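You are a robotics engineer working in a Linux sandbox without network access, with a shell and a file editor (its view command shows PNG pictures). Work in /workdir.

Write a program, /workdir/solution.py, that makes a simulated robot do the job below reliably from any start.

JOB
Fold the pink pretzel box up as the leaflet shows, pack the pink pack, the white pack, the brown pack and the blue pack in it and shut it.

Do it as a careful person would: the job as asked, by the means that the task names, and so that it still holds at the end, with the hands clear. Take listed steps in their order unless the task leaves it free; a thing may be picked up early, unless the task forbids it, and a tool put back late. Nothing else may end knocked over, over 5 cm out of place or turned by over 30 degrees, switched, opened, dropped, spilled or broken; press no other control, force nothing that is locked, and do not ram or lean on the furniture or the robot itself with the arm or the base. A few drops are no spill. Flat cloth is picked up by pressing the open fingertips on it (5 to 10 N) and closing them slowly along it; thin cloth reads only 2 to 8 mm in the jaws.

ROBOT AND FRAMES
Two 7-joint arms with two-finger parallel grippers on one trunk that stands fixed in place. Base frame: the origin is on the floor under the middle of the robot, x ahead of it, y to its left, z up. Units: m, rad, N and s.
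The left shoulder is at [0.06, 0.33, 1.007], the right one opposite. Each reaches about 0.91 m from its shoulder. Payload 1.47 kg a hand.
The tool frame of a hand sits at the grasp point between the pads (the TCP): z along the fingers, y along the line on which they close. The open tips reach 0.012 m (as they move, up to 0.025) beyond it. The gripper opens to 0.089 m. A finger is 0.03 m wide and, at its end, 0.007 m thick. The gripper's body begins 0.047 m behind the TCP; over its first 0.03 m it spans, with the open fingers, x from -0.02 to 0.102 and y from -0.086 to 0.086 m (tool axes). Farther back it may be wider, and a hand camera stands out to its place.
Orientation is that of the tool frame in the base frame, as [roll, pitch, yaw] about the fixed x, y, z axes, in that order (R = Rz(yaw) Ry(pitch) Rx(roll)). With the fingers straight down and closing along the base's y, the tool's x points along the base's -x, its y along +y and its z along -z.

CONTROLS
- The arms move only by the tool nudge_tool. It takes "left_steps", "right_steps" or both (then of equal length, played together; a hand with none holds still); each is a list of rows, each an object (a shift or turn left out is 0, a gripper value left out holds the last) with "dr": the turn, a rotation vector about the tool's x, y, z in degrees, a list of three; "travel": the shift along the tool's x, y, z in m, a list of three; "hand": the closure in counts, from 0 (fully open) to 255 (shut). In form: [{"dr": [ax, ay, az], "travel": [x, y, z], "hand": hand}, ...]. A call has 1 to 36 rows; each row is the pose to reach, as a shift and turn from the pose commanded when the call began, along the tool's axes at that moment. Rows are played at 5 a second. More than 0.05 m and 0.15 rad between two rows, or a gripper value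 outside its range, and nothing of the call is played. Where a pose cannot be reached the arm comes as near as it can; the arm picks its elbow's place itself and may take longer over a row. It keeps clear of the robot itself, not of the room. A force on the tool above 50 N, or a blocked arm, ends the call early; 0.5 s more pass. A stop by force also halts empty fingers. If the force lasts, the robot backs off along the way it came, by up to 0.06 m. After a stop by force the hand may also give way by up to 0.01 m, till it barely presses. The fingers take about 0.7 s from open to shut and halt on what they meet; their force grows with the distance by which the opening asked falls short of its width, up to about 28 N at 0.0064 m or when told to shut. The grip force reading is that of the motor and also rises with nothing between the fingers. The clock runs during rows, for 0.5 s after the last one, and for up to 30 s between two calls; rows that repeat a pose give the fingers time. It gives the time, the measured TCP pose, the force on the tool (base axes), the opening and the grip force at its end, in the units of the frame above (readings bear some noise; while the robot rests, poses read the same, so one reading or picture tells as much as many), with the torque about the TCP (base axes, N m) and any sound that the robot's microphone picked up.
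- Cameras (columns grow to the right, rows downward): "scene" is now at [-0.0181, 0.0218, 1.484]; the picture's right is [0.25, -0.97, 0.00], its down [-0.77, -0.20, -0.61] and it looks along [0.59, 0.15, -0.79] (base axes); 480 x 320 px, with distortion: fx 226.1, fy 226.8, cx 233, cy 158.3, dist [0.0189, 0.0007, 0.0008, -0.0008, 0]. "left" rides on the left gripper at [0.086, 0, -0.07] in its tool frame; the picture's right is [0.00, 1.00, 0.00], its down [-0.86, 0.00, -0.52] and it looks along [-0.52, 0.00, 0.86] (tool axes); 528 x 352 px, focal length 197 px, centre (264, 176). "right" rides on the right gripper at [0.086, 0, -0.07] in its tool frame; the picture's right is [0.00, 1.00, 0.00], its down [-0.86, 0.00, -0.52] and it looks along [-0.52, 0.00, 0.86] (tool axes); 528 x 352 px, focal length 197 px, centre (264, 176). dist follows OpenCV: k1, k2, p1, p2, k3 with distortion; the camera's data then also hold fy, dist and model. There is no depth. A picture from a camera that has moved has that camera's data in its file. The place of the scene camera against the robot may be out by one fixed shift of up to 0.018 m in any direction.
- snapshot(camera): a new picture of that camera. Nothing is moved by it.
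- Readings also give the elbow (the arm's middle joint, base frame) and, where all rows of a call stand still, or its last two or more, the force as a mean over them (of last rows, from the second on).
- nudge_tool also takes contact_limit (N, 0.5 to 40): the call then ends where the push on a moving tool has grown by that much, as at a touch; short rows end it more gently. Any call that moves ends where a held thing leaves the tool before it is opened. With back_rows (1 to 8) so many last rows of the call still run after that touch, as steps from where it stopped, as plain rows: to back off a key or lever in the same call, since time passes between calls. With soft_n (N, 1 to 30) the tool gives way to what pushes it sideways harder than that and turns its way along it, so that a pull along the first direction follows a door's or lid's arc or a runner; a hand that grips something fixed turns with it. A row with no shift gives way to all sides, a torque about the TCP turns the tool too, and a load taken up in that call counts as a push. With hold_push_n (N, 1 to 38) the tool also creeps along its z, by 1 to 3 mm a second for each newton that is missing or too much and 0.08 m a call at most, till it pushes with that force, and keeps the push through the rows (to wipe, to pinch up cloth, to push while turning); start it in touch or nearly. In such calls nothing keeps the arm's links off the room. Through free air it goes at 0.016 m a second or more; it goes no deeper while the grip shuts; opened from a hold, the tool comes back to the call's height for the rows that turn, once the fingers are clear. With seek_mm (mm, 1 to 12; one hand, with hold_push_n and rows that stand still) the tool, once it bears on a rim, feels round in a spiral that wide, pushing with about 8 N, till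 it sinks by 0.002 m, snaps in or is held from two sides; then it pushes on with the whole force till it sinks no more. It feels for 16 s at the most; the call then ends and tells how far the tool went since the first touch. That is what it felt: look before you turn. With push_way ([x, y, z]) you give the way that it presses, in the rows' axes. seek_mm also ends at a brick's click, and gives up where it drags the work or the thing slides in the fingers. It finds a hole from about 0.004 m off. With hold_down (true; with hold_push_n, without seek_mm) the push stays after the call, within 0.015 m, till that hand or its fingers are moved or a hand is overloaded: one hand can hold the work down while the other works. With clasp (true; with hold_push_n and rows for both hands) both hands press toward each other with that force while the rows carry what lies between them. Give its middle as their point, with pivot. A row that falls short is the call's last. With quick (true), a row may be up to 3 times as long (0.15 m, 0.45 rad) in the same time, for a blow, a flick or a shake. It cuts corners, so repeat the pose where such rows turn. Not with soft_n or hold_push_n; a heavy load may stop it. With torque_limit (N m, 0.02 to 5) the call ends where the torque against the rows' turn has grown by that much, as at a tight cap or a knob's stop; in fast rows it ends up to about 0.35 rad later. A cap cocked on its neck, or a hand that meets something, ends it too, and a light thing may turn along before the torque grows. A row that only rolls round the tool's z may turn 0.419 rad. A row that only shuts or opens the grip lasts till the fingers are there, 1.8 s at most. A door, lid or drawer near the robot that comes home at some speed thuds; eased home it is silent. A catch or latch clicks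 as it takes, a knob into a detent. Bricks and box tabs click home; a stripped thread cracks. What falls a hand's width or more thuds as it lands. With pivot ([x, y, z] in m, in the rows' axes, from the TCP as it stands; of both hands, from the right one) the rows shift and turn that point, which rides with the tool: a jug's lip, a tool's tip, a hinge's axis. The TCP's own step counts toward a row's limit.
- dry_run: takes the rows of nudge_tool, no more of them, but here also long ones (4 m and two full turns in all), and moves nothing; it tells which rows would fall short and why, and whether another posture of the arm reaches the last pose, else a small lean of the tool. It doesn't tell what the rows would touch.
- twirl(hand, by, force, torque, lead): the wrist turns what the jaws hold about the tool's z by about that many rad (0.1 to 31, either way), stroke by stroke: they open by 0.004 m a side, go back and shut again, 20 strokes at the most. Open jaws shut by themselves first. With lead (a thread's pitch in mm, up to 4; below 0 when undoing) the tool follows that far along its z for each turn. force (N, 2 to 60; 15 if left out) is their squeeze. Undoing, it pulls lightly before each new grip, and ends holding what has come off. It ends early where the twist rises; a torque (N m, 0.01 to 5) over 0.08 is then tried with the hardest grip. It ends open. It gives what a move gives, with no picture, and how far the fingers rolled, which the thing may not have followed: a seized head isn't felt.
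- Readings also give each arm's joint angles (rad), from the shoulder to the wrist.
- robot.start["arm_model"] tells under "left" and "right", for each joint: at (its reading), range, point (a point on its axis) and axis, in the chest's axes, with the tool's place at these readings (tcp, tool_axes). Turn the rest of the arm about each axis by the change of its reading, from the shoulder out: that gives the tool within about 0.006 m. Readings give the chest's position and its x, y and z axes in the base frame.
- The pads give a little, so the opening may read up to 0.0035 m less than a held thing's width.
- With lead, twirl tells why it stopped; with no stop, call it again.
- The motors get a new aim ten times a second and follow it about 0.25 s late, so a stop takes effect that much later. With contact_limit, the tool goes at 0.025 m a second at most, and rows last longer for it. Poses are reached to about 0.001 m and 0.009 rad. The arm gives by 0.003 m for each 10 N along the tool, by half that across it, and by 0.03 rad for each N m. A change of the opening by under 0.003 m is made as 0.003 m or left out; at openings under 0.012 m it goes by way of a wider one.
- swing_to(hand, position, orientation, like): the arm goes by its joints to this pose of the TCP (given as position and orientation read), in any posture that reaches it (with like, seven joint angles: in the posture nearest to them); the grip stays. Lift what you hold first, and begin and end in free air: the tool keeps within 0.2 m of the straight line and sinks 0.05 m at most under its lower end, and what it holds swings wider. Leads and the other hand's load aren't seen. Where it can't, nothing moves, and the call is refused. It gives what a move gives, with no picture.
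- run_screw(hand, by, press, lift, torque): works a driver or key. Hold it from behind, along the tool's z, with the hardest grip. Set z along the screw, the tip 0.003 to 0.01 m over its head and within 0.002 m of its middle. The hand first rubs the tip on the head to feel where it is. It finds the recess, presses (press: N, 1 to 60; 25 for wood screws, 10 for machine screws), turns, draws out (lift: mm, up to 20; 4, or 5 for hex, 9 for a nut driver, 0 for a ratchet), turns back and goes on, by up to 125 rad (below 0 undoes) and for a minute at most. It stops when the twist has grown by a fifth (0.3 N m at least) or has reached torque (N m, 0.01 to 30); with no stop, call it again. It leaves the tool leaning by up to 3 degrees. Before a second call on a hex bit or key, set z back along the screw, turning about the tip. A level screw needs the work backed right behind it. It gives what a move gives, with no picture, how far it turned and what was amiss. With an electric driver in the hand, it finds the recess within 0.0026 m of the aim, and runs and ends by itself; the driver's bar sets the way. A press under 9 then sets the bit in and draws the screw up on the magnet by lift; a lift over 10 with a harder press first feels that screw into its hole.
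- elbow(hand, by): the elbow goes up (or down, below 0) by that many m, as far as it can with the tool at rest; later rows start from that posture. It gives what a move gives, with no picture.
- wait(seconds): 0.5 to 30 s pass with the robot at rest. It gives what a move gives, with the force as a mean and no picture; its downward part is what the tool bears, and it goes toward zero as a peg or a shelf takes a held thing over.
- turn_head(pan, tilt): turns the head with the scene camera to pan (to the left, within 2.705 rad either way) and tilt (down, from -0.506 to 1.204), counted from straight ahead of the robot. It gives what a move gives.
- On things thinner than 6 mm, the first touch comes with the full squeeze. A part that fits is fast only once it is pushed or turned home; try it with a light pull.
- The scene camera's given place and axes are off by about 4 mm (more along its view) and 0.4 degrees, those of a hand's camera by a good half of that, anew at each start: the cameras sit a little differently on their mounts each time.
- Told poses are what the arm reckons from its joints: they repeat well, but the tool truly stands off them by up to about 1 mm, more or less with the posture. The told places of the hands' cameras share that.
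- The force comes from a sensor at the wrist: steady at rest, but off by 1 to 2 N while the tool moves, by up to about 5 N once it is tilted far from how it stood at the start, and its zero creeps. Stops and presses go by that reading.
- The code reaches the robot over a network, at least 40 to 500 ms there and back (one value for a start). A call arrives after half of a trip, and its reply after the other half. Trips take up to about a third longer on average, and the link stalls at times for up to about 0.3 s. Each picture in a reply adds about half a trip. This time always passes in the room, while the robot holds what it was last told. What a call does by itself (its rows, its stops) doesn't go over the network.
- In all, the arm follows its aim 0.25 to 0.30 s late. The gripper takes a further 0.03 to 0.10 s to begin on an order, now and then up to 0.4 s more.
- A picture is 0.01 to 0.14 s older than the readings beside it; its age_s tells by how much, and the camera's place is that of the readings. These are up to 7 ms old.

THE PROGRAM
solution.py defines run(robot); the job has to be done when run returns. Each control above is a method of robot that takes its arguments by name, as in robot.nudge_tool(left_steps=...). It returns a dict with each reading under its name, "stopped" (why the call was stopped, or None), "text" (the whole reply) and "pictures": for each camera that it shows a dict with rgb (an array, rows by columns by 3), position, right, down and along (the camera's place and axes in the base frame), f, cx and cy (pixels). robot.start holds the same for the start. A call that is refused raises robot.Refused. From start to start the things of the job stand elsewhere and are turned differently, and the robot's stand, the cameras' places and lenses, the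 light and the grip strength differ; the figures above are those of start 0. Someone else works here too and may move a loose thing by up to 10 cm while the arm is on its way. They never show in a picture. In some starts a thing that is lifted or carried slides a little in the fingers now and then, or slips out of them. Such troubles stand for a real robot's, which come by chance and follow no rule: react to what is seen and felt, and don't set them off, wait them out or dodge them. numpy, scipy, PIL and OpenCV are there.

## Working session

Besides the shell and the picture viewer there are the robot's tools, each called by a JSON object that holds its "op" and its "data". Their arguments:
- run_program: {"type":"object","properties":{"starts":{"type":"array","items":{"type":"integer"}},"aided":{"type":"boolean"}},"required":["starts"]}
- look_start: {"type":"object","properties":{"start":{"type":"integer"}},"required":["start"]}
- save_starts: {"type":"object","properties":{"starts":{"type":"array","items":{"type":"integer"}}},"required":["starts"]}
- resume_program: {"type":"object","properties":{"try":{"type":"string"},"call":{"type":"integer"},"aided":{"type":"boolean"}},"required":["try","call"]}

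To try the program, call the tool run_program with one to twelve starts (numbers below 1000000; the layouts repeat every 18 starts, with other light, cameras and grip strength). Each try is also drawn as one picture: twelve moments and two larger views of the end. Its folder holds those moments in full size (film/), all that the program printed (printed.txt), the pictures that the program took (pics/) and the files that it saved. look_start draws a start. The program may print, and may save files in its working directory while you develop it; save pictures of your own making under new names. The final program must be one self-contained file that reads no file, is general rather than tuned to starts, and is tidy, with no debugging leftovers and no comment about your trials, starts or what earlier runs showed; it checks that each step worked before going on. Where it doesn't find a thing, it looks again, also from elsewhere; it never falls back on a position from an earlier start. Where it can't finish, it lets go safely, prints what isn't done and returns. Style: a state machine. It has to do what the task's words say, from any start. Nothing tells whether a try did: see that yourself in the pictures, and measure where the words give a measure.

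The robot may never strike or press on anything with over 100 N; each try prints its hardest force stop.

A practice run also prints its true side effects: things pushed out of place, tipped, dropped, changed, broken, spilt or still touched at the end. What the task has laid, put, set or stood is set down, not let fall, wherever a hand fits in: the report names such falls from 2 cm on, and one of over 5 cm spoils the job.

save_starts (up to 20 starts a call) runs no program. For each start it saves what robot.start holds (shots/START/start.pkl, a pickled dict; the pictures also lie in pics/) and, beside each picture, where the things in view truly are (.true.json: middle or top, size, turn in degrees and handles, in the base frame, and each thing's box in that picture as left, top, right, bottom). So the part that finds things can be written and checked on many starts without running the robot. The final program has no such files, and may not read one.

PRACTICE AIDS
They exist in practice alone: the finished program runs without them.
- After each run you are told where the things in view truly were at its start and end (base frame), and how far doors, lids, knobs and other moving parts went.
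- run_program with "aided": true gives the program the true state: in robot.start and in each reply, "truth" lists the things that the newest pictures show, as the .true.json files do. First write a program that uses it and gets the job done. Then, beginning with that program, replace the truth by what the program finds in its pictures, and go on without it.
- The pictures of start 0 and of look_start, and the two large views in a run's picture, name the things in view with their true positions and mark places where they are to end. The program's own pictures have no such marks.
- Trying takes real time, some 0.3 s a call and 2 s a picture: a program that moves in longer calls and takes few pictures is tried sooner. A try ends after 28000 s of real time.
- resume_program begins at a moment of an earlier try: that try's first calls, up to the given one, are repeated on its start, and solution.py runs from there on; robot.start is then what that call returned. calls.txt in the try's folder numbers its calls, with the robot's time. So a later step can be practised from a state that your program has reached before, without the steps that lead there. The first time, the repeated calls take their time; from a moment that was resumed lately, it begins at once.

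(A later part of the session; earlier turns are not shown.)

```bash
cd /workdir; ls runs | tail -20; wc -l dev/*.py
```

```text
032_start7
033_start7
034_start7
035_start7
036_start7
037_start7
038_start7
039_start7
040_start7
041_start7
042_start7
043_start7
044_start10
044_start12
044_start17
044_start5
044_start6
044_start8
045_start10
045_start6
    56 dev/aid.py
   140 dev/base.py
   264 dev/core.py
    90 dev/dbg.py
   334 dev/eyes.py
    19 dev/geo.py
     6 dev/head.py
   400 dev/job.py
    23 dev/kin.py
    22 dev/maps.py
    11 dev/mont.py
    11 dev/off.py
    16 dev/ortho.py
   171 dev/sim.py
   303 dev/skills.py
    44 dev/t1.py
    22 dev/t2.py
    15 dev/vt.py
  1947 total
```

```bash
cd /workdir; cat dev/core.py
```

```text
"""Fold the pretzel box as its leaflet shows, pack the four packs into it and shut it.

One hand pins the card while the other folds it. Everything is found with the hand cameras, by fitting
a model of the box to the pictures. Lengths are in mm and angles in degrees.
"""
import math
import re

import cv2
import numpy as np
from scipy.spatial.transform import Rotation

X, Y, Z = np.eye(3)
TABLE = 740.0                    # height of the table top
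OPEN, PAD = 89.0, 15.2           # the gripper's widest opening; half a finger's width
GIVE = 0.55                      # how far the arm yields, in mm per newton
CARD, PACK = 1.6, (74.0, 52.0, 21.0)
SIDE, WALL, EAR, LID, FLAP, WING = 83.5, 87.1, 84.8, 141.1, 308.0, 80.0   # creases, from the floor's middle
SIDES, ENDS = {'far': 1, 'near': -1}, {'back': 1, 'front': -1}


class Setback(Exception):
    """Something did not come out as it should have."""


def require(condition, otherwise):
    if not condition:
        raise Setback(otherwise)


# ---------------------------------------------------------------- geometry

def turn(axis, degrees):
    return Rotation.from_rotvec(np.asarray(axis, float) * math.radians(degrees)).as_matrix()


def polar(length, degrees):
    return length * np.array([math.cos(math.radians(degrees)), math.sin(math.radians(degrees))])


def grip_axes(camera, toward=0.0, lean=0.0):
    """Tool axes, fingers down: the camera on heading `camera`, the wrist leaning to heading `toward`."""
    return turn([*polar(1, toward + 90), 0], lean) @ turn(Z, camera) @ np.diag([1.0, -1.0, -1.0])


def tip_reach(width):
    """How far the finger tips stand out beyond the TCP; they swing on an arc."""
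    return math.sqrt(55.0 ** 2 - (width / 2 - 9.0) ** 2) - 29.8


class Frame:
    """A place on the table and a heading."""

    def __init__(self, x, y, yaw):
        self.x, self.y, self.yaw = x, y, yaw
        self.origin, self.axes = np.array([x, y, TABLE]), turn(Z, yaw)

    def world(self, point):
        return self.origin + np.asarray(point, float) @ self.axes.T

    def local(self, point):
        return (np.asarray(point, float) - self.origin) @ self.axes

    def child(self, u, v, yaw):
        return Frame(*self.world((u, v, 0))[:2], self.yaw + yaw)

    def toward(self, other, share):
        return Frame(*(self.origin + share * (other.origin - self.origin))[:2], self.yaw + share * (other.yaw - self.yaw))

    def distance(self, other):
        return float(np.linalg.norm(self.origin - other.origin))

    def near(self, other, distance, degrees):
        return self.distance(other) < distance and abs(self.yaw - other.yaw) < degrees

    def pose(self, point, axes, width=0.0):
        return self.world(point), self.axes @ axes, width


BASE = Frame(0.0, 0.0, 0.0)


# ---------------------------------------------------------------- the arms

class Kinematics:
    def __init__(self, start, hand):
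        model, chest = start['arm_model'][hand], np.array(start['chest position'])
        self.rest, self.range = np.array(model['at']), np.array(model['range'])
        self.points = (np.array(model['point']) + chest) * 1000
        self.axes = np.array(model['axis']) / np.linalg.norm(model['axis'], axis=1)[:, None]
        self.tcp = (np.array(model['tcp']) + chest) * 1000
        self.tool = np.array(model['tool_axes']).T
        self.shoulder, self.sign = self.points[0], np.sign(self.axes[0, 2])

    def forward(self, q):
        turns = Rotation.from_rotvec(self.axes * (q - self.rest)[:, None]).as_matrix()
        R, t, points, axes = np.eye(3), np.zeros(3), np.empty((7, 3)), np.empty((7, 3))
        for i in range(7):
            points[i], axes[i] = R @ self.points[i] + t, R @ self.axes[i]
            t, R = t + R @ (self.points[i] - turns[i] @ self.points[i]), R @ turns[i]
        return R @ self.tcp + t, R @ self.tool, points, axes

    def inverse(self, tcp, tool):
        """Joint angles with the elbow up, and whether they reach that pose with room to spare."""
        bearing = math.atan2(tcp[1] - self.shoulder[1], tcp[0] - self.shoulder[0])
        q = np.array([self.sign * bearing, 0.3, 0.0, 1.8, 0.0, 1.0, 0.0])
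        roll = self.forward(q)[1].T @ tool
        q[6] = self.sign * math.atan2(roll[1, 0] - roll[0, 1], roll[0, 0] + roll[1, 1])
        free = [0, 1, 3, 4, 5, 6]
        for _ in range(60):
            t, R, points, axes = self.forward(q)
            miss = np.r_[tcp - t, 300 * Rotation.from_matrix(tool @ R.T).as_rotvec()]
            if np.linalg.norm(miss) < 0.2:
                break
            J = np.vstack([np.cross(axes, t - points).T, 300 * axes.T])[:, free]
            dq = np.linalg.solve(J.T @ J + 400 * np.eye(6), J.T @ miss)
            q[free] += dq / max(1, np.abs(dq).max() / 0.4)
        q[6] = (q[6] + math.pi) % (2 * math.pi) - math.pi
        spare = np.minimum(q - self.range[:, 0], self.range[:, 1] - q).min()
        return q, np.linalg.norm(miss) < 1 and spare > 0.08 and q[3] > 0.7


class Arm:
    """One arm. A pose is (the point midway between the finger tips, tool axes, opening)."""

    def __init__(self, rig, hand):
        self.rig, self.hand = rig, hand
        self.kinematics = Kinematics(rig.robot.start, hand)
        self.width, self.zero, self.mount = min(self.opening, OPEN), np.zeros(3), np.zeros(6)
        self.carrying = False
        self.resync()

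    def reading(self, name):
        return np.array(self.rig.reply[self.hand + '_' + name])

    @property
    def axes(self):
        return Rotation.from_euler('xyz', self.reading('orientation')).as_matrix()

    @property
    def opening(self):
        return float(self.reading('width')) * 1000

    @property
    def tip(self):
        return self.reading('position') * 1000 + self.axes[:, 2] * tip_reach(self.width)

    @property
    def height(self):
        return self.tip[2] - TABLE

    @property
    def force(self):
        return self.reading('wrist_force') - self.zero

    def tare(self):
        self.zero = self.reading('wrist_force')

    def resync(self):
        """Take the measured pose for the commanded one, as the robot does after a stop."""
        self.aim, self.aim_axes, self.strained = self.tip, self.axes, False

    def shifted(self, by=0.0, width=None):
        return self.aim + by, self.aim_axes, self.width if width is None else width

    def raised(self, height):
        return self.shifted(Z * max(0.0, TABLE + height - self.aim[2]))

    def reaches(self, pose):
        tip, R, width = pose
        return self.kinematics.inverse(tip - R[:, 2] * tip_reach(width), R)[1]

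    def rows(self, poses):
        tcp = self.aim - self.aim_axes[:, 2] * tip_reach(self.width)
        return [{'travel': ((tip - R[:, 2] * tip_reach(width) - tcp) @ self.aim_axes / 1000).tolist(),
                 'dr': Rotation.from_matrix(self.aim_axes.T @ R).as_rotvec(degrees=True).tolist(),
                 'hand': int(round(255 * np.clip(1 - width / OPEN, 0, 1)))} for tip, R, width in poses]

    def subdivide(self, poses, step, spin, close):
        out, (p0, R0, w0) = [], self.shifted()
        for p1, R1, w1 in poses:
            twist = Rotation.from_matrix(R0.T @ R1).as_rotvec(degrees=True)
            n = math.ceil(max(1, np.linalg.norm(p1 - p0) / step, np.linalg.norm(twist) / spin, abs(w1 - w0) / close))
            out += [(p0 + (p1 - p0) * k, R0 @ turn(twist, k), w0 + (w1 - w0) * k) for k in np.arange(1, n + 1) / n]
            p0, R0, w0 = p1, R1, w1
        return out

    def move(self, *poses, step=35.0, spin=7.0, close=25.0, **options):
        """Go through the poses. Gives False if a touch ended the move, which takes a `contact_limit`."""
        poses = self.subdivide(poses, step, spin, close)
        while poses:
            batch = poses[:36]
            stopped = self.rig.call('nudge_tool', **{self.hand + '_steps': self.rows(batch)}, **options)['stopped']
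            row = re.search(r'row (\d+)', stopped or '')
            played = int(np.clip(int(row.group(1)), 1, len(batch))) if row else len(batch)
            self.aim, self.aim_axes, self.width = batch[played - 1]
            miss = 0 if self.strained else np.linalg.norm(self.tip - self.aim) - np.linalg.norm(self.force)
            if stopped or miss > 4:
                self.resync()
            if not stopped:
                require(miss < 15, f'the {self.hand} arm fell short')
            elif 'left the tool' in stopped:
                require(not self.carrying, f'the {self.hand} hand lost what it held')
                played = min(played, max(len(poses) - 1, 1))
            else:
                require('contact_limit' in options, f'the {self.hand} arm was stopped: {stopped}')
                return False
            poses = poses[played:]
        return True

    def lower(self, *poses):
        """Go gently through what should be free air."""
        require(self.move(*poses, step=10, contact_limit=6), f'the {self.hand} hand met something on its way')

    def press(self, newtons, way, rows=8, **options):
        """Creep along `way` until the tool pushes with that force."""
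        self.strained = True
        self.move(*[self.shifted()] * rows, hold_push_n=float(np.clip(newtons - self.zero @ way, 1, 38)),
                  push_way=(way @ self.aim_axes).tolist(), **options)
        self.aim = self.aim + way * ((self.tip - self.aim - GIVE * self.force) @ way)

    def withdraw(self, height=110.0):
        """Ease off whatever the hand presses on and go straight up."""
        tip = self.tip
        self.strained = True
        self.move((tip, self.aim_axes, self.width), (tip + Z * 25, self.aim_axes, self.width), step=6)
        self.resync()
        self.move(self.raised(height))

    def travel(self, pose, height=110.0):
        """Rise to that height, swing over to the pose with the elbow up, and come down to it."""
        tip, R, width = pose
        if self.aim[2] < TABLE + height - 5:
            self.move(self.raised(height))
        over = tip + Z * max(0.0, TABLE + height - tip[2])
        tcp = over - R[:, 2] * tip_reach(self.width)
        stopped = self.rig.call('swing_to', hand=self.hand, position=(tcp / 1000).tolist(),
                                orientation=Rotation.from_matrix(R).as_euler('xyz').tolist(),
                                like=self.kinematics.inverse(tcp, R)[0].tolist())['stopped']
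        self.resync()
        require(not stopped, f'the {self.hand} arm was stopped: {stopped}')
        self.aim, self.aim_axes = over, R
        if over[2] > tip[2] or abs(width - self.width) > 1:
            self.move(pose, close=45)

    def look(self):
        return Sight(self.rig.call('snapshot', camera=self.hand)['pictures'][self.hand], self.mount)


class Rig:
    """The robot, its latest readings and the number of clicks heard."""

    def __init__(self, robot):
        self.robot, self.reply, self.clicks = robot, robot.start, 0
        self.left, self.right = Arm(self, 'left'), Arm(self, 'right')

    def call(self, control, **arguments):
        try:
            reply = getattr(self.robot, control)(**arguments)
        except self.robot.Refused as refusal:
            raise Setback(f'{control} was refused: {refusal}') from refusal
        self.clicks += str(reply.get('heard')).count('click')
        self.reply = {**self.reply, 'stopped': None, **reply}
        return self.reply
```

```bash
cd /workdir; cat dev/eyes.py
```

```text
# ---------------------------------------------------------------- the box

def mirrored(half):
    return half + [(-u, v) for u, v in reversed(half)]


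def blank_panels():
    """name: (parent, a point of the hinge, the way the panel runs from it, outline), on the flat blank.

    u runs from the near side to the far side and v from the front wall to the lid.
    """
    panels = {
        'floor': (None, (0, 0), (0, 1), mirrored([(SIDE, -WALL), (SIDE, WALL)])),
        'front wall': ('floor', (0, -WALL), (0, -1), mirrored([(83, -WALL), (83, -141.1)])),
        'wall top': ('front wall', (0, -141.1), (0, -1), mirrored([(81, -141.1), (81, -145.8)])),
        'inner wall': ('wall top', (0, -145.8), (0, -1), mirrored([(81, -145.8), (78.5, -196.8), (63, -196.8),
                                                                  (60, -199.3), (31, -199.3), (28, -196.8)])),
        'back wall': ('floor', (0, WALL), (0, 1), mirrored([(83, WALL), (83, LID)])),
        'lid': ('back wall', (0, LID), (0, 1), mirrored([(WING, LID), (WING, FLAP)])),
        'flap': ('lid', (0, FLAP), (0, 1), mirrored([(74.5, FLAP), (64.5, 353.5)]))}
    for side, s in SIDES.items():
        panels[side + ' side'] = ('floor', (s * SIDE, 0), (s, 0),
                                  [(s * SIDE, -EAR), (s * 137.1, -EAR), (s * 137.1, EAR), (s * SIDE, EAR)])
        for end, e in ENDS.items():
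            ear = [(85, EAR), (135.6, EAR), (135.6, 124), (126, 143.5), (85, 143.5)]
            panels[f'{side} {end} ear'] = (side + ' side', (0, e * EAR), (0, e), [(s * u, e * v) for u, v in ear])
        wing = [(WING, 146.5), (91, 150), (103, 160), (114, 175), (126, 197.5), (126, 285), (WING, 303)]
        panels[side + ' wing'] = ('lid', (s * WING, 0), (s, 0), [(s * u, v) for u, v in wing])
    return panels


PANELS = blank_panels()


class Box(Frame):
    """The box as it is believed to be: the middle of its floor, and the angle of every fold."""

    def __init__(self, x, y, yaw, angles=None):
        super().__init__(x, y, yaw)
        self.angles = {**dict.fromkeys(PANELS, 0.0), **(angles or {})}

    def at(self, place):
        return Box(place.x, place.y, place.yaw, self.angles)

    def folded(self, angles):
        return Box(self.x, self.y, self.yaw, {**self.angles, **angles})

    def faces(self, eye):
        """name: (corners of the face that is turned to `eye`, {fold that carries it: (axis, pivot)})."""
        placed, faces = {None: (self.axes, self.origin, {})}, {}
        for name, (parent, hinge, way, outline) in PANELS.items():
            R, t, folds = placed[parent]
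            pivot, axis = np.array([*hinge, CARD / 2]), np.array([way[1], -way[0], 0.0])
            folds, pivot_now = {**folds, name: (R @ axis, t + R @ pivot)}, t + R @ pivot
            R = R @ turn(axis, self.angles[name])
            placed[name] = R, pivot_now - R @ pivot, folds
            height = CARD if (eye - pivot_now) @ R[:, 2] > 0 else 0.0
            faces[name] = np.array([(u, v, height) for u, v in outline]) @ R.T + placed[name][1], folds
        return faces


# ---------------------------------------------------------------- pictures

def ramp(values, low, high):
    return np.clip((values - low) / (high - low), 0, 1)


def sample(image, pixels, outside=0.0):
    pixels = np.asarray(pixels, np.float32)
    return cv2.remap(image, pixels[..., 0], pixels[..., 1], cv2.INTER_LINEAR, borderValue=(outside,) * 3)


def table_grid(xs, ys, z):
    return np.stack(np.broadcast_arrays(np.asarray(xs, float)[:, None], np.asarray(ys, float), TABLE + z), -1)


def filled(shape, polygons):
    mask = np.zeros(shape, np.float32)
    for polygon in polygons:
        cv2.fillPoly(mask, [np.round(np.clip(polygon, -4000, 4000) * 16).astype(np.int32)], 1.0, shift=4)
    return mask


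class Sight:
    """A picture of a hand camera. `mount` is that camera's error: a shift in mm and a turn in degrees."""

    def __init__(self, picture, mount):
        rgb, self.f = np.asarray(picture['rgb'], np.float32), picture['f']
        self.centre = np.array([picture['cx'], picture['cy']]) - 0.5
        if 'dist' in picture:
            lens = lambda fy: np.array([[self.f, 0, self.centre[0]], [0, fy, self.centre[1]], [0, 0, 1]])
            rgb = cv2.undistort(rgb, lens(picture['fy']), np.array(picture['dist']), None, lens(self.f))
        self.told_eye = np.array(picture['position']) * 1000
        self.told_axes = np.array([picture[axis] for axis in ('right', 'down', 'along')]).T
        self.mount, self.shape = mount, rgb.shape[:2]
        self.rose = rgb @ np.float32([1, -2, 1])
        self.logs = np.log(cv2.GaussianBlur(rgb, (0, 0), 0.6) + 8)
        light, red, blue = self.logs[..., 1], *(self.logs[..., i] - self.logs[..., 1] for i in (0, 2))
        woody = (red > 0.03) & (blue < -0.2) & (light > 4)
        wood = [np.median(part[woody]) for part in (light, red, blue)] if woody.sum() > 3000 else (5.0, 0.19, -0.34)
        self.tint = np.dstack([light - wood[0], red - wood[1], blue - wood[2]]).astype(np.float32)
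        _, red, blue = cv2.split(self.tint)
        self.pink = ramp(red + blue, 0.30, 0.40) * ramp(red, -0.04, 0.02) * ramp(light, 3.7, 4.0)
        self.wood = ramp(blue, 0.21, 0.13) * ramp(red, -0.18, -0.12) * ramp(light, 3.6, 3.9)
        self.card_odds = 1.3 * self.pink - 0.7 * self.wood - 0.3

    @property
    def eye(self):
        return self.told_eye + self.told_axes @ self.mount[:3]

    @property
    def axes(self):
        return self.told_axes @ turn(self.mount[3:], 1)

    def project(self, points):
        local = (points - self.eye) @ self.axes
        return self.f * local[..., :2] / np.maximum(local[..., 2:], 5.0) + self.centre

    def plan(self, image, grid, outside=0.0):
        return sample(image, self.project(grid), outside)

    def silhouette(self, box):
        return filled(self.shape, [self.project(corners) for corners, _ in box.faces(self.eye).values()])


# ---------------------------------------------------------------- finding the box

def search_box(box, sights):
    """The place on the whole table at which the box covers the most pink and the least wood."""
    cell, half = 6.0, 64
    xs, ys = np.arange(100, 1000, cell), np.arange(-600, 900, cell)
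    best = (-np.inf, box)
    plans = [sight.plan(sight.card_odds, table_grid(xs, ys, 0)) for sight in sights]
    for yaw in np.arange(-90, 90, 4.0):
        guess, score = box.at(Frame(box.x, box.y, yaw)), 0
        for sight, plan in zip(sights, plans):
            rays = [corners - sight.eye for corners, _ in guess.faces(sight.eye).values()]
            shadows = [sight.eye + ray * (TABLE - sight.eye[2]) / np.minimum(ray[:, 2:], -20) for ray in rays]
            kernel = filled((2 * half + 1,) * 2, [(s - guess.origin)[:, 1::-1] / cell + half for s in shadows])
            score = score + cv2.filter2D(plan, -1, kernel, borderType=cv2.BORDER_CONSTANT)
        i, j = np.unravel_index(np.argmax(score), score.shape)
        best = max(best, (score[i, j], box.at(Frame(xs[i], ys[j], yaw))), key=lambda pair: pair[0])
    return best[1]


def outline_marks(box, sight, reach):
    """Points of the box's silhouette, and how far out, in pixels, the picture shows its edge at each.

    Gives the points, their outward normals, those offsets, the folds that carry each point and the
    number of points at which the picture plainly disagrees.
    """
    points, ways, carriers = [], [], []
    for corners, folds in box.faces(sight.eye).values():
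        for start, end in zip(corners, np.roll(corners, -1, 0)):
            count = int(np.linalg.norm(end - start) / 7)
            points += [start + (end - start) * (k + 1) / (count + 1) for k in range(count)]
            ways += [(end - start) / np.linalg.norm(end - start)] * count
            carriers += [folds] * count
    points = np.array(points)
    pixels = sight.project(points)
    normals = (sight.project(points + ways) - pixels)[:, ::-1] * (1, -1)
    normals /= np.linalg.norm(normals, axis=1, keepdims=True) + 1e-9
    across = lambda image, steps: sample(image, pixels[:, None] + normals[:, None] * np.array(steps)[:, None])
    covered = across(sight.silhouette(box), (-4, -2, 2, 4)) @ (1, 1, -1, -1)
    normals *= np.sign(covered)[:, None]
    usable = (np.abs(covered) > 1.7) & np.all((pixels > 6) & (pixels < np.array(sight.shape[::-1]) - 7), axis=1)
    steps = np.arange(-reach - 3, reach + 3.1, 0.5)
    drop = cv2.filter2D(across(sight.rose, steps), -1, np.float32([[1, 2, 2, 1.5, 0, -1.5, -2, -2, -1]]) / 6.5)
    pink, wood = across(sight.pink, steps), across(sight.wood, steps)
    peak = 6 + np.argmax((drop * np.roll(pink, 5, 1) * (1 - np.roll(pink, -5, 1)))[:, 6:-6], axis=1)
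    rows = np.arange(len(points))
    near = peak[:, None] + np.arange(-3, 4)
    weights = np.maximum(drop[rows[:, None], near] - 0.6 * drop[rows, peak, None], 1e-6)
    offsets = (steps[near] * weights).sum(1) / weights.sum(1)
    found = usable & (drop[rows, peak] > 15) & (pink[rows, peak - 5] > 0.5) & (pink[rows, peak + 5] < 0.5)
    wrong = usable & ~found & ((wood[:, :4].mean(1) > 0.5) | (pink[:, -4:].mean(1) > 0.5))
    return points[found], normals[found], offsets[found], [carriers[i] for i in rows[found]], wrong.sum()


def fit_box(box, sights, loose=(), doubt=20.0, mounts=()):
    """Fit the box's place, known to about `doubt`, and its `loose` folds to the edges in the pictures.

    The cameras' `mounts`, if given, are fitted as well. Gives None if the pictures don't agree.
    """
    spread = np.array([doubt, doubt, doubt / 3] + [8] * len(loose) + [2.5, 2.5, 3, 0.3, 0.3, 0.3] * len(mounts))
    state = prior = np.concatenate([[box.x, box.y, box.yaw], [box.angles[name] for name in loose], *mounts])
    for reach in (14, 9, 5, 3, 3):
        slopes, offsets, wrong = [], [], 0
        for sight in sights:
            points, normals, offset, carriers, disagree = outline_marks(box, sight, reach)
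            if len(points) < 3:
                continue
            spin = lambda axis, pivot, p=points: np.cross(axis, p - pivot) * math.pi / 180
            motions = [X + 0 * points, Y + 0 * points, spin(Z, box.origin)]
            for name in loose:
                carried = np.array([name in folds for folds in carriers])
                motions.append(spin(*carriers[carried.argmax()][name]) * carried[:, None] if carried.any() else 0 * points)
            for mount in mounts:
                own = sight.axes.T * (mount is sight.mount)
                motions += [0 * points - axis for axis in own] + [-spin(axis, sight.eye) for axis in own]
            slopes.append(((sight.project(points + motions) - sight.project(points)) * normals).sum(-1).T)
            offsets.append(offset)
            wrong += disagree
        if not slopes:
            return None
        slopes, offsets = np.vstack(slopes), np.concatenate(offsets)
        change = np.zeros(len(state))
        for scale in (reach, reach / 2, reach / 4, 0.8):
            weighted = slopes.T / (1 + ((offsets - slopes @ change) / scale) ** 2)
            change = np.linalg.solve(weighted @ slopes + np.diag(spread ** -2.0),
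                                     weighted @ offsets + (prior - state) / spread ** 2)
        state = state + change
        box = Box(*state[:3], {**box.angles, **dict(zip(loose, state[3:]))})
        for mount, values in zip(mounts, state[3 + len(loose):].reshape(-1, 6)):
            mount[:] = values
    agree = np.sum(np.abs(offsets - slopes @ change) < 1.5)
    box.agreement = agree, len(offsets) + wrong
    return box if agree >= 20 and agree >= 0.7 * (len(offsets) + wrong) else None


def read_fold(box, sights, name):
    """The box with that fold at the angle whose silhouette suits the pictures best."""
    def score(angle):
        fit = sum(np.vdot(sight.silhouette(box.folded({name: angle})), sight.card_odds) for sight in sights)
        return fit - abs(angle - box.angles[name])
    return box.folded({name: max(np.arange(0.0, 101, 4), key=score)})


# ---------------------------------------------------------------- finding the table

CELL = 5.0
MAP_X, MAP_Y = np.arange(200, 950, CELL), np.arange(-850, 850, CELL)


def on_map(polygons):
    return filled((len(MAP_X), len(MAP_Y)), [(p[:, 1::-1] - (MAP_Y[0], MAP_X[0])) / CELL for p in polygons])


def rectangle(frame, us, vs):
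    return frame.world([(us[0], vs[0], 0), (us[1], vs[0], 0), (us[1], vs[1], 0), (us[0], vs[1], 0)])


class Table:
    """The wooden top: its front edge (x), its left end (y) and a map of where it is bare."""

    def __init__(self, sights):
        wood = lambda xs, ys: np.max([sight.plan(sight.wood, table_grid(xs, ys, 0)) for sight in sights], axis=0)
        xs = np.arange(180.0, 620)
        self.edge = self.steepest(xs, wood(xs, np.arange(-400, 400, 4)).mean(1), 'front edge')
        ys = np.arange(900.0, 200, -1)
        self.left_end = self.steepest(ys, wood(self.edge + np.arange(10, 320, 4), ys).mean(0), 'left end')
        self.bare = wood(MAP_X, MAP_Y) > 0.4

    @staticmethod
    def steepest(places, profile, what):
        rise = np.convolve(profile, np.r_[np.ones(6), 0, -np.ones(6)] / 6, 'valid')
        require(rise.max() > 0.15, f"the table's {what} was not found")
        return float(places[6 + rise.argmax()])


# ---------------------------------------------------------------- finding the packs

COLOURS = {'pink': (-0.03, 0.07, 0.32), 'white': (0.15, -0.11, 0.25),        # against the wood: log brightness,
           'brown': (-0.30, -0.05, 0.27), 'blue': (0.04, -0.25, 0.37)}       # log red/green and log blue/green
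PACK_SCORE = 0.85


def pack_kernels(yaw, cell):
    """Weights over a pack that lies at this heading: its body against its surroundings, its edges against its band."""
    reach = np.arange(-int(58 / cell), int(58 / cell) + 1) * cell
    along, across, _ = np.abs(np.moveaxis((table_grid(reach, reach, 0) - Z * TABLE) @ turn(Z, yaw), -1, 0))
    out = np.maximum(along - PACK[0] / 2, across - PACK[1] / 2)
    bell = lambda distance, width: np.exp(-0.5 * (distance / max(width, cell / 2)) ** 2)
    on_band = ramp(across, 25, 22)
    body, around, rim = ramp(out, 2, -4), bell(out - 7, 3), bell(out, 1.0)
    band_edges, band = bell(along - 5, 1.0) * on_band, ramp(along, 2.8, 1.8) * on_band
    body, around, rim, band_edges, band = ((k / k.sum()).astype(np.float32) for k in (body, around, rim, band_edges, band))
    return body, body - around, 0.7 * rim + band_edges - 1.2 * band - 0.5 * around


def pack_maps(sight, box, xs, ys, z):
    """Plan views of packs that lie at height z: what is neither table nor card, edges, roughness and colour."""
    gradient = np.sqrt(sum(cv2.Sobel(sight.logs, -1, *order) ** 2 for order in ((1, 0), (0, 1))).mean(2)) / 8
    rough = ramp(cv2.blur(np.minimum(gradient, 0.05), (3, 3)), 0.010, 0.026)
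    thing = (1 - sight.wood) * (1 - sight.silhouette(box) * sight.pink * (1 - rough))
    middle, top = table_grid(xs, ys, z + PACK[2] / 2), table_grid(xs, ys, z + PACK[2])
    return (sight.plan(thing, middle), sight.plan(np.tanh(gradient / 0.05), top), sight.plan(rough, middle),
            sight.plan(sight.tint, middle))


def spot_packs(sight, box, xs, ys, yaws, z=0.0):
    """Everything on that grid that looks like a pack, best first: (score, place, {colour: how unlike it})."""
    cell = xs[1] - xs[0]
    thing, edges, rough, tint = pack_maps(sight, box, xs, ys, z)
    kernels = [pack_kernels(yaw, cell) for yaw in yaws]
    scores = np.array([cv2.filter2D(thing, -1, shape, borderType=cv2.BORDER_REPLICATE)
                       + cv2.filter2D(edges, -1, lines, borderType=cv2.BORDER_REPLICATE) for _, shape, lines in kernels])
    best, spots, half = scores.max(0), [], len(kernels[0][0]) // 2
    while best.max() > PACK_SCORE:
        i, j = np.unravel_index(best.argmax(), best.shape)
        k = scores[:, i, j].argmax()
        mean = lambda plan: np.tensordot(kernels[k][0], cv2.getRectSubPix(plan, (2 * half + 1,) * 2, (int(j), int(i))), 2)
        if mean(rough) > 0.55:
            unlike = {name: float(np.linalg.norm((mean(tint) - colour) * (0.3, 1, 1))) for name, colour in COLOURS.items()}
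            spots.append((float(best[i, j]), Frame(xs[i], ys[j], yaws[k]), unlike))
        best[np.hypot(xs[:, None] - xs[i], ys - ys[j]) < 48] = 0
    return spots


def find_packs(sights, box, table):
    """colour: place, for the packs that these pictures show on the table."""
    xs, ys = np.arange(table.edge - 30, table.edge + 520, 2.5), np.arange(-800, table.left_end, 2.5)
    spots = [spot for sight in sights for spot in spot_packs(sight, box, xs, ys, np.arange(0.0, 180, 10))]
    ranked = sorted(((score - 4 * unlike[name], name, place) for score, place, unlike in spots for name in COLOURS
                     if unlike[name] < 0.13), key=lambda entry: -entry[0])
    packs = {}
    for _, name, place in ranked:
        if name not in packs and all(place.distance(other) > 45 for other in packs.values()):
            packs[name] = place
    return packs


def refine_pack(sight, box, place, within, z=0.0):
    """The exact place of the pack that lies within that distance of `place`; None if there is none."""
    for cell, reach, yaws in ((2.0, within, np.arange(-90.0, 90, 10)), (1.0, 5, np.arange(-8.0, 9, 2))):
        steps = np.arange(-reach - 60, reach + 61, cell)
        spots = spot_packs(sight, box, place.x + steps, place.y + steps, place.yaw + yaws, z)
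        spots = [spot for _, spot, _ in spots if spot.distance(place) < reach + 3]
        if not spots:
            return None
        place = spots[0]
    return place
```

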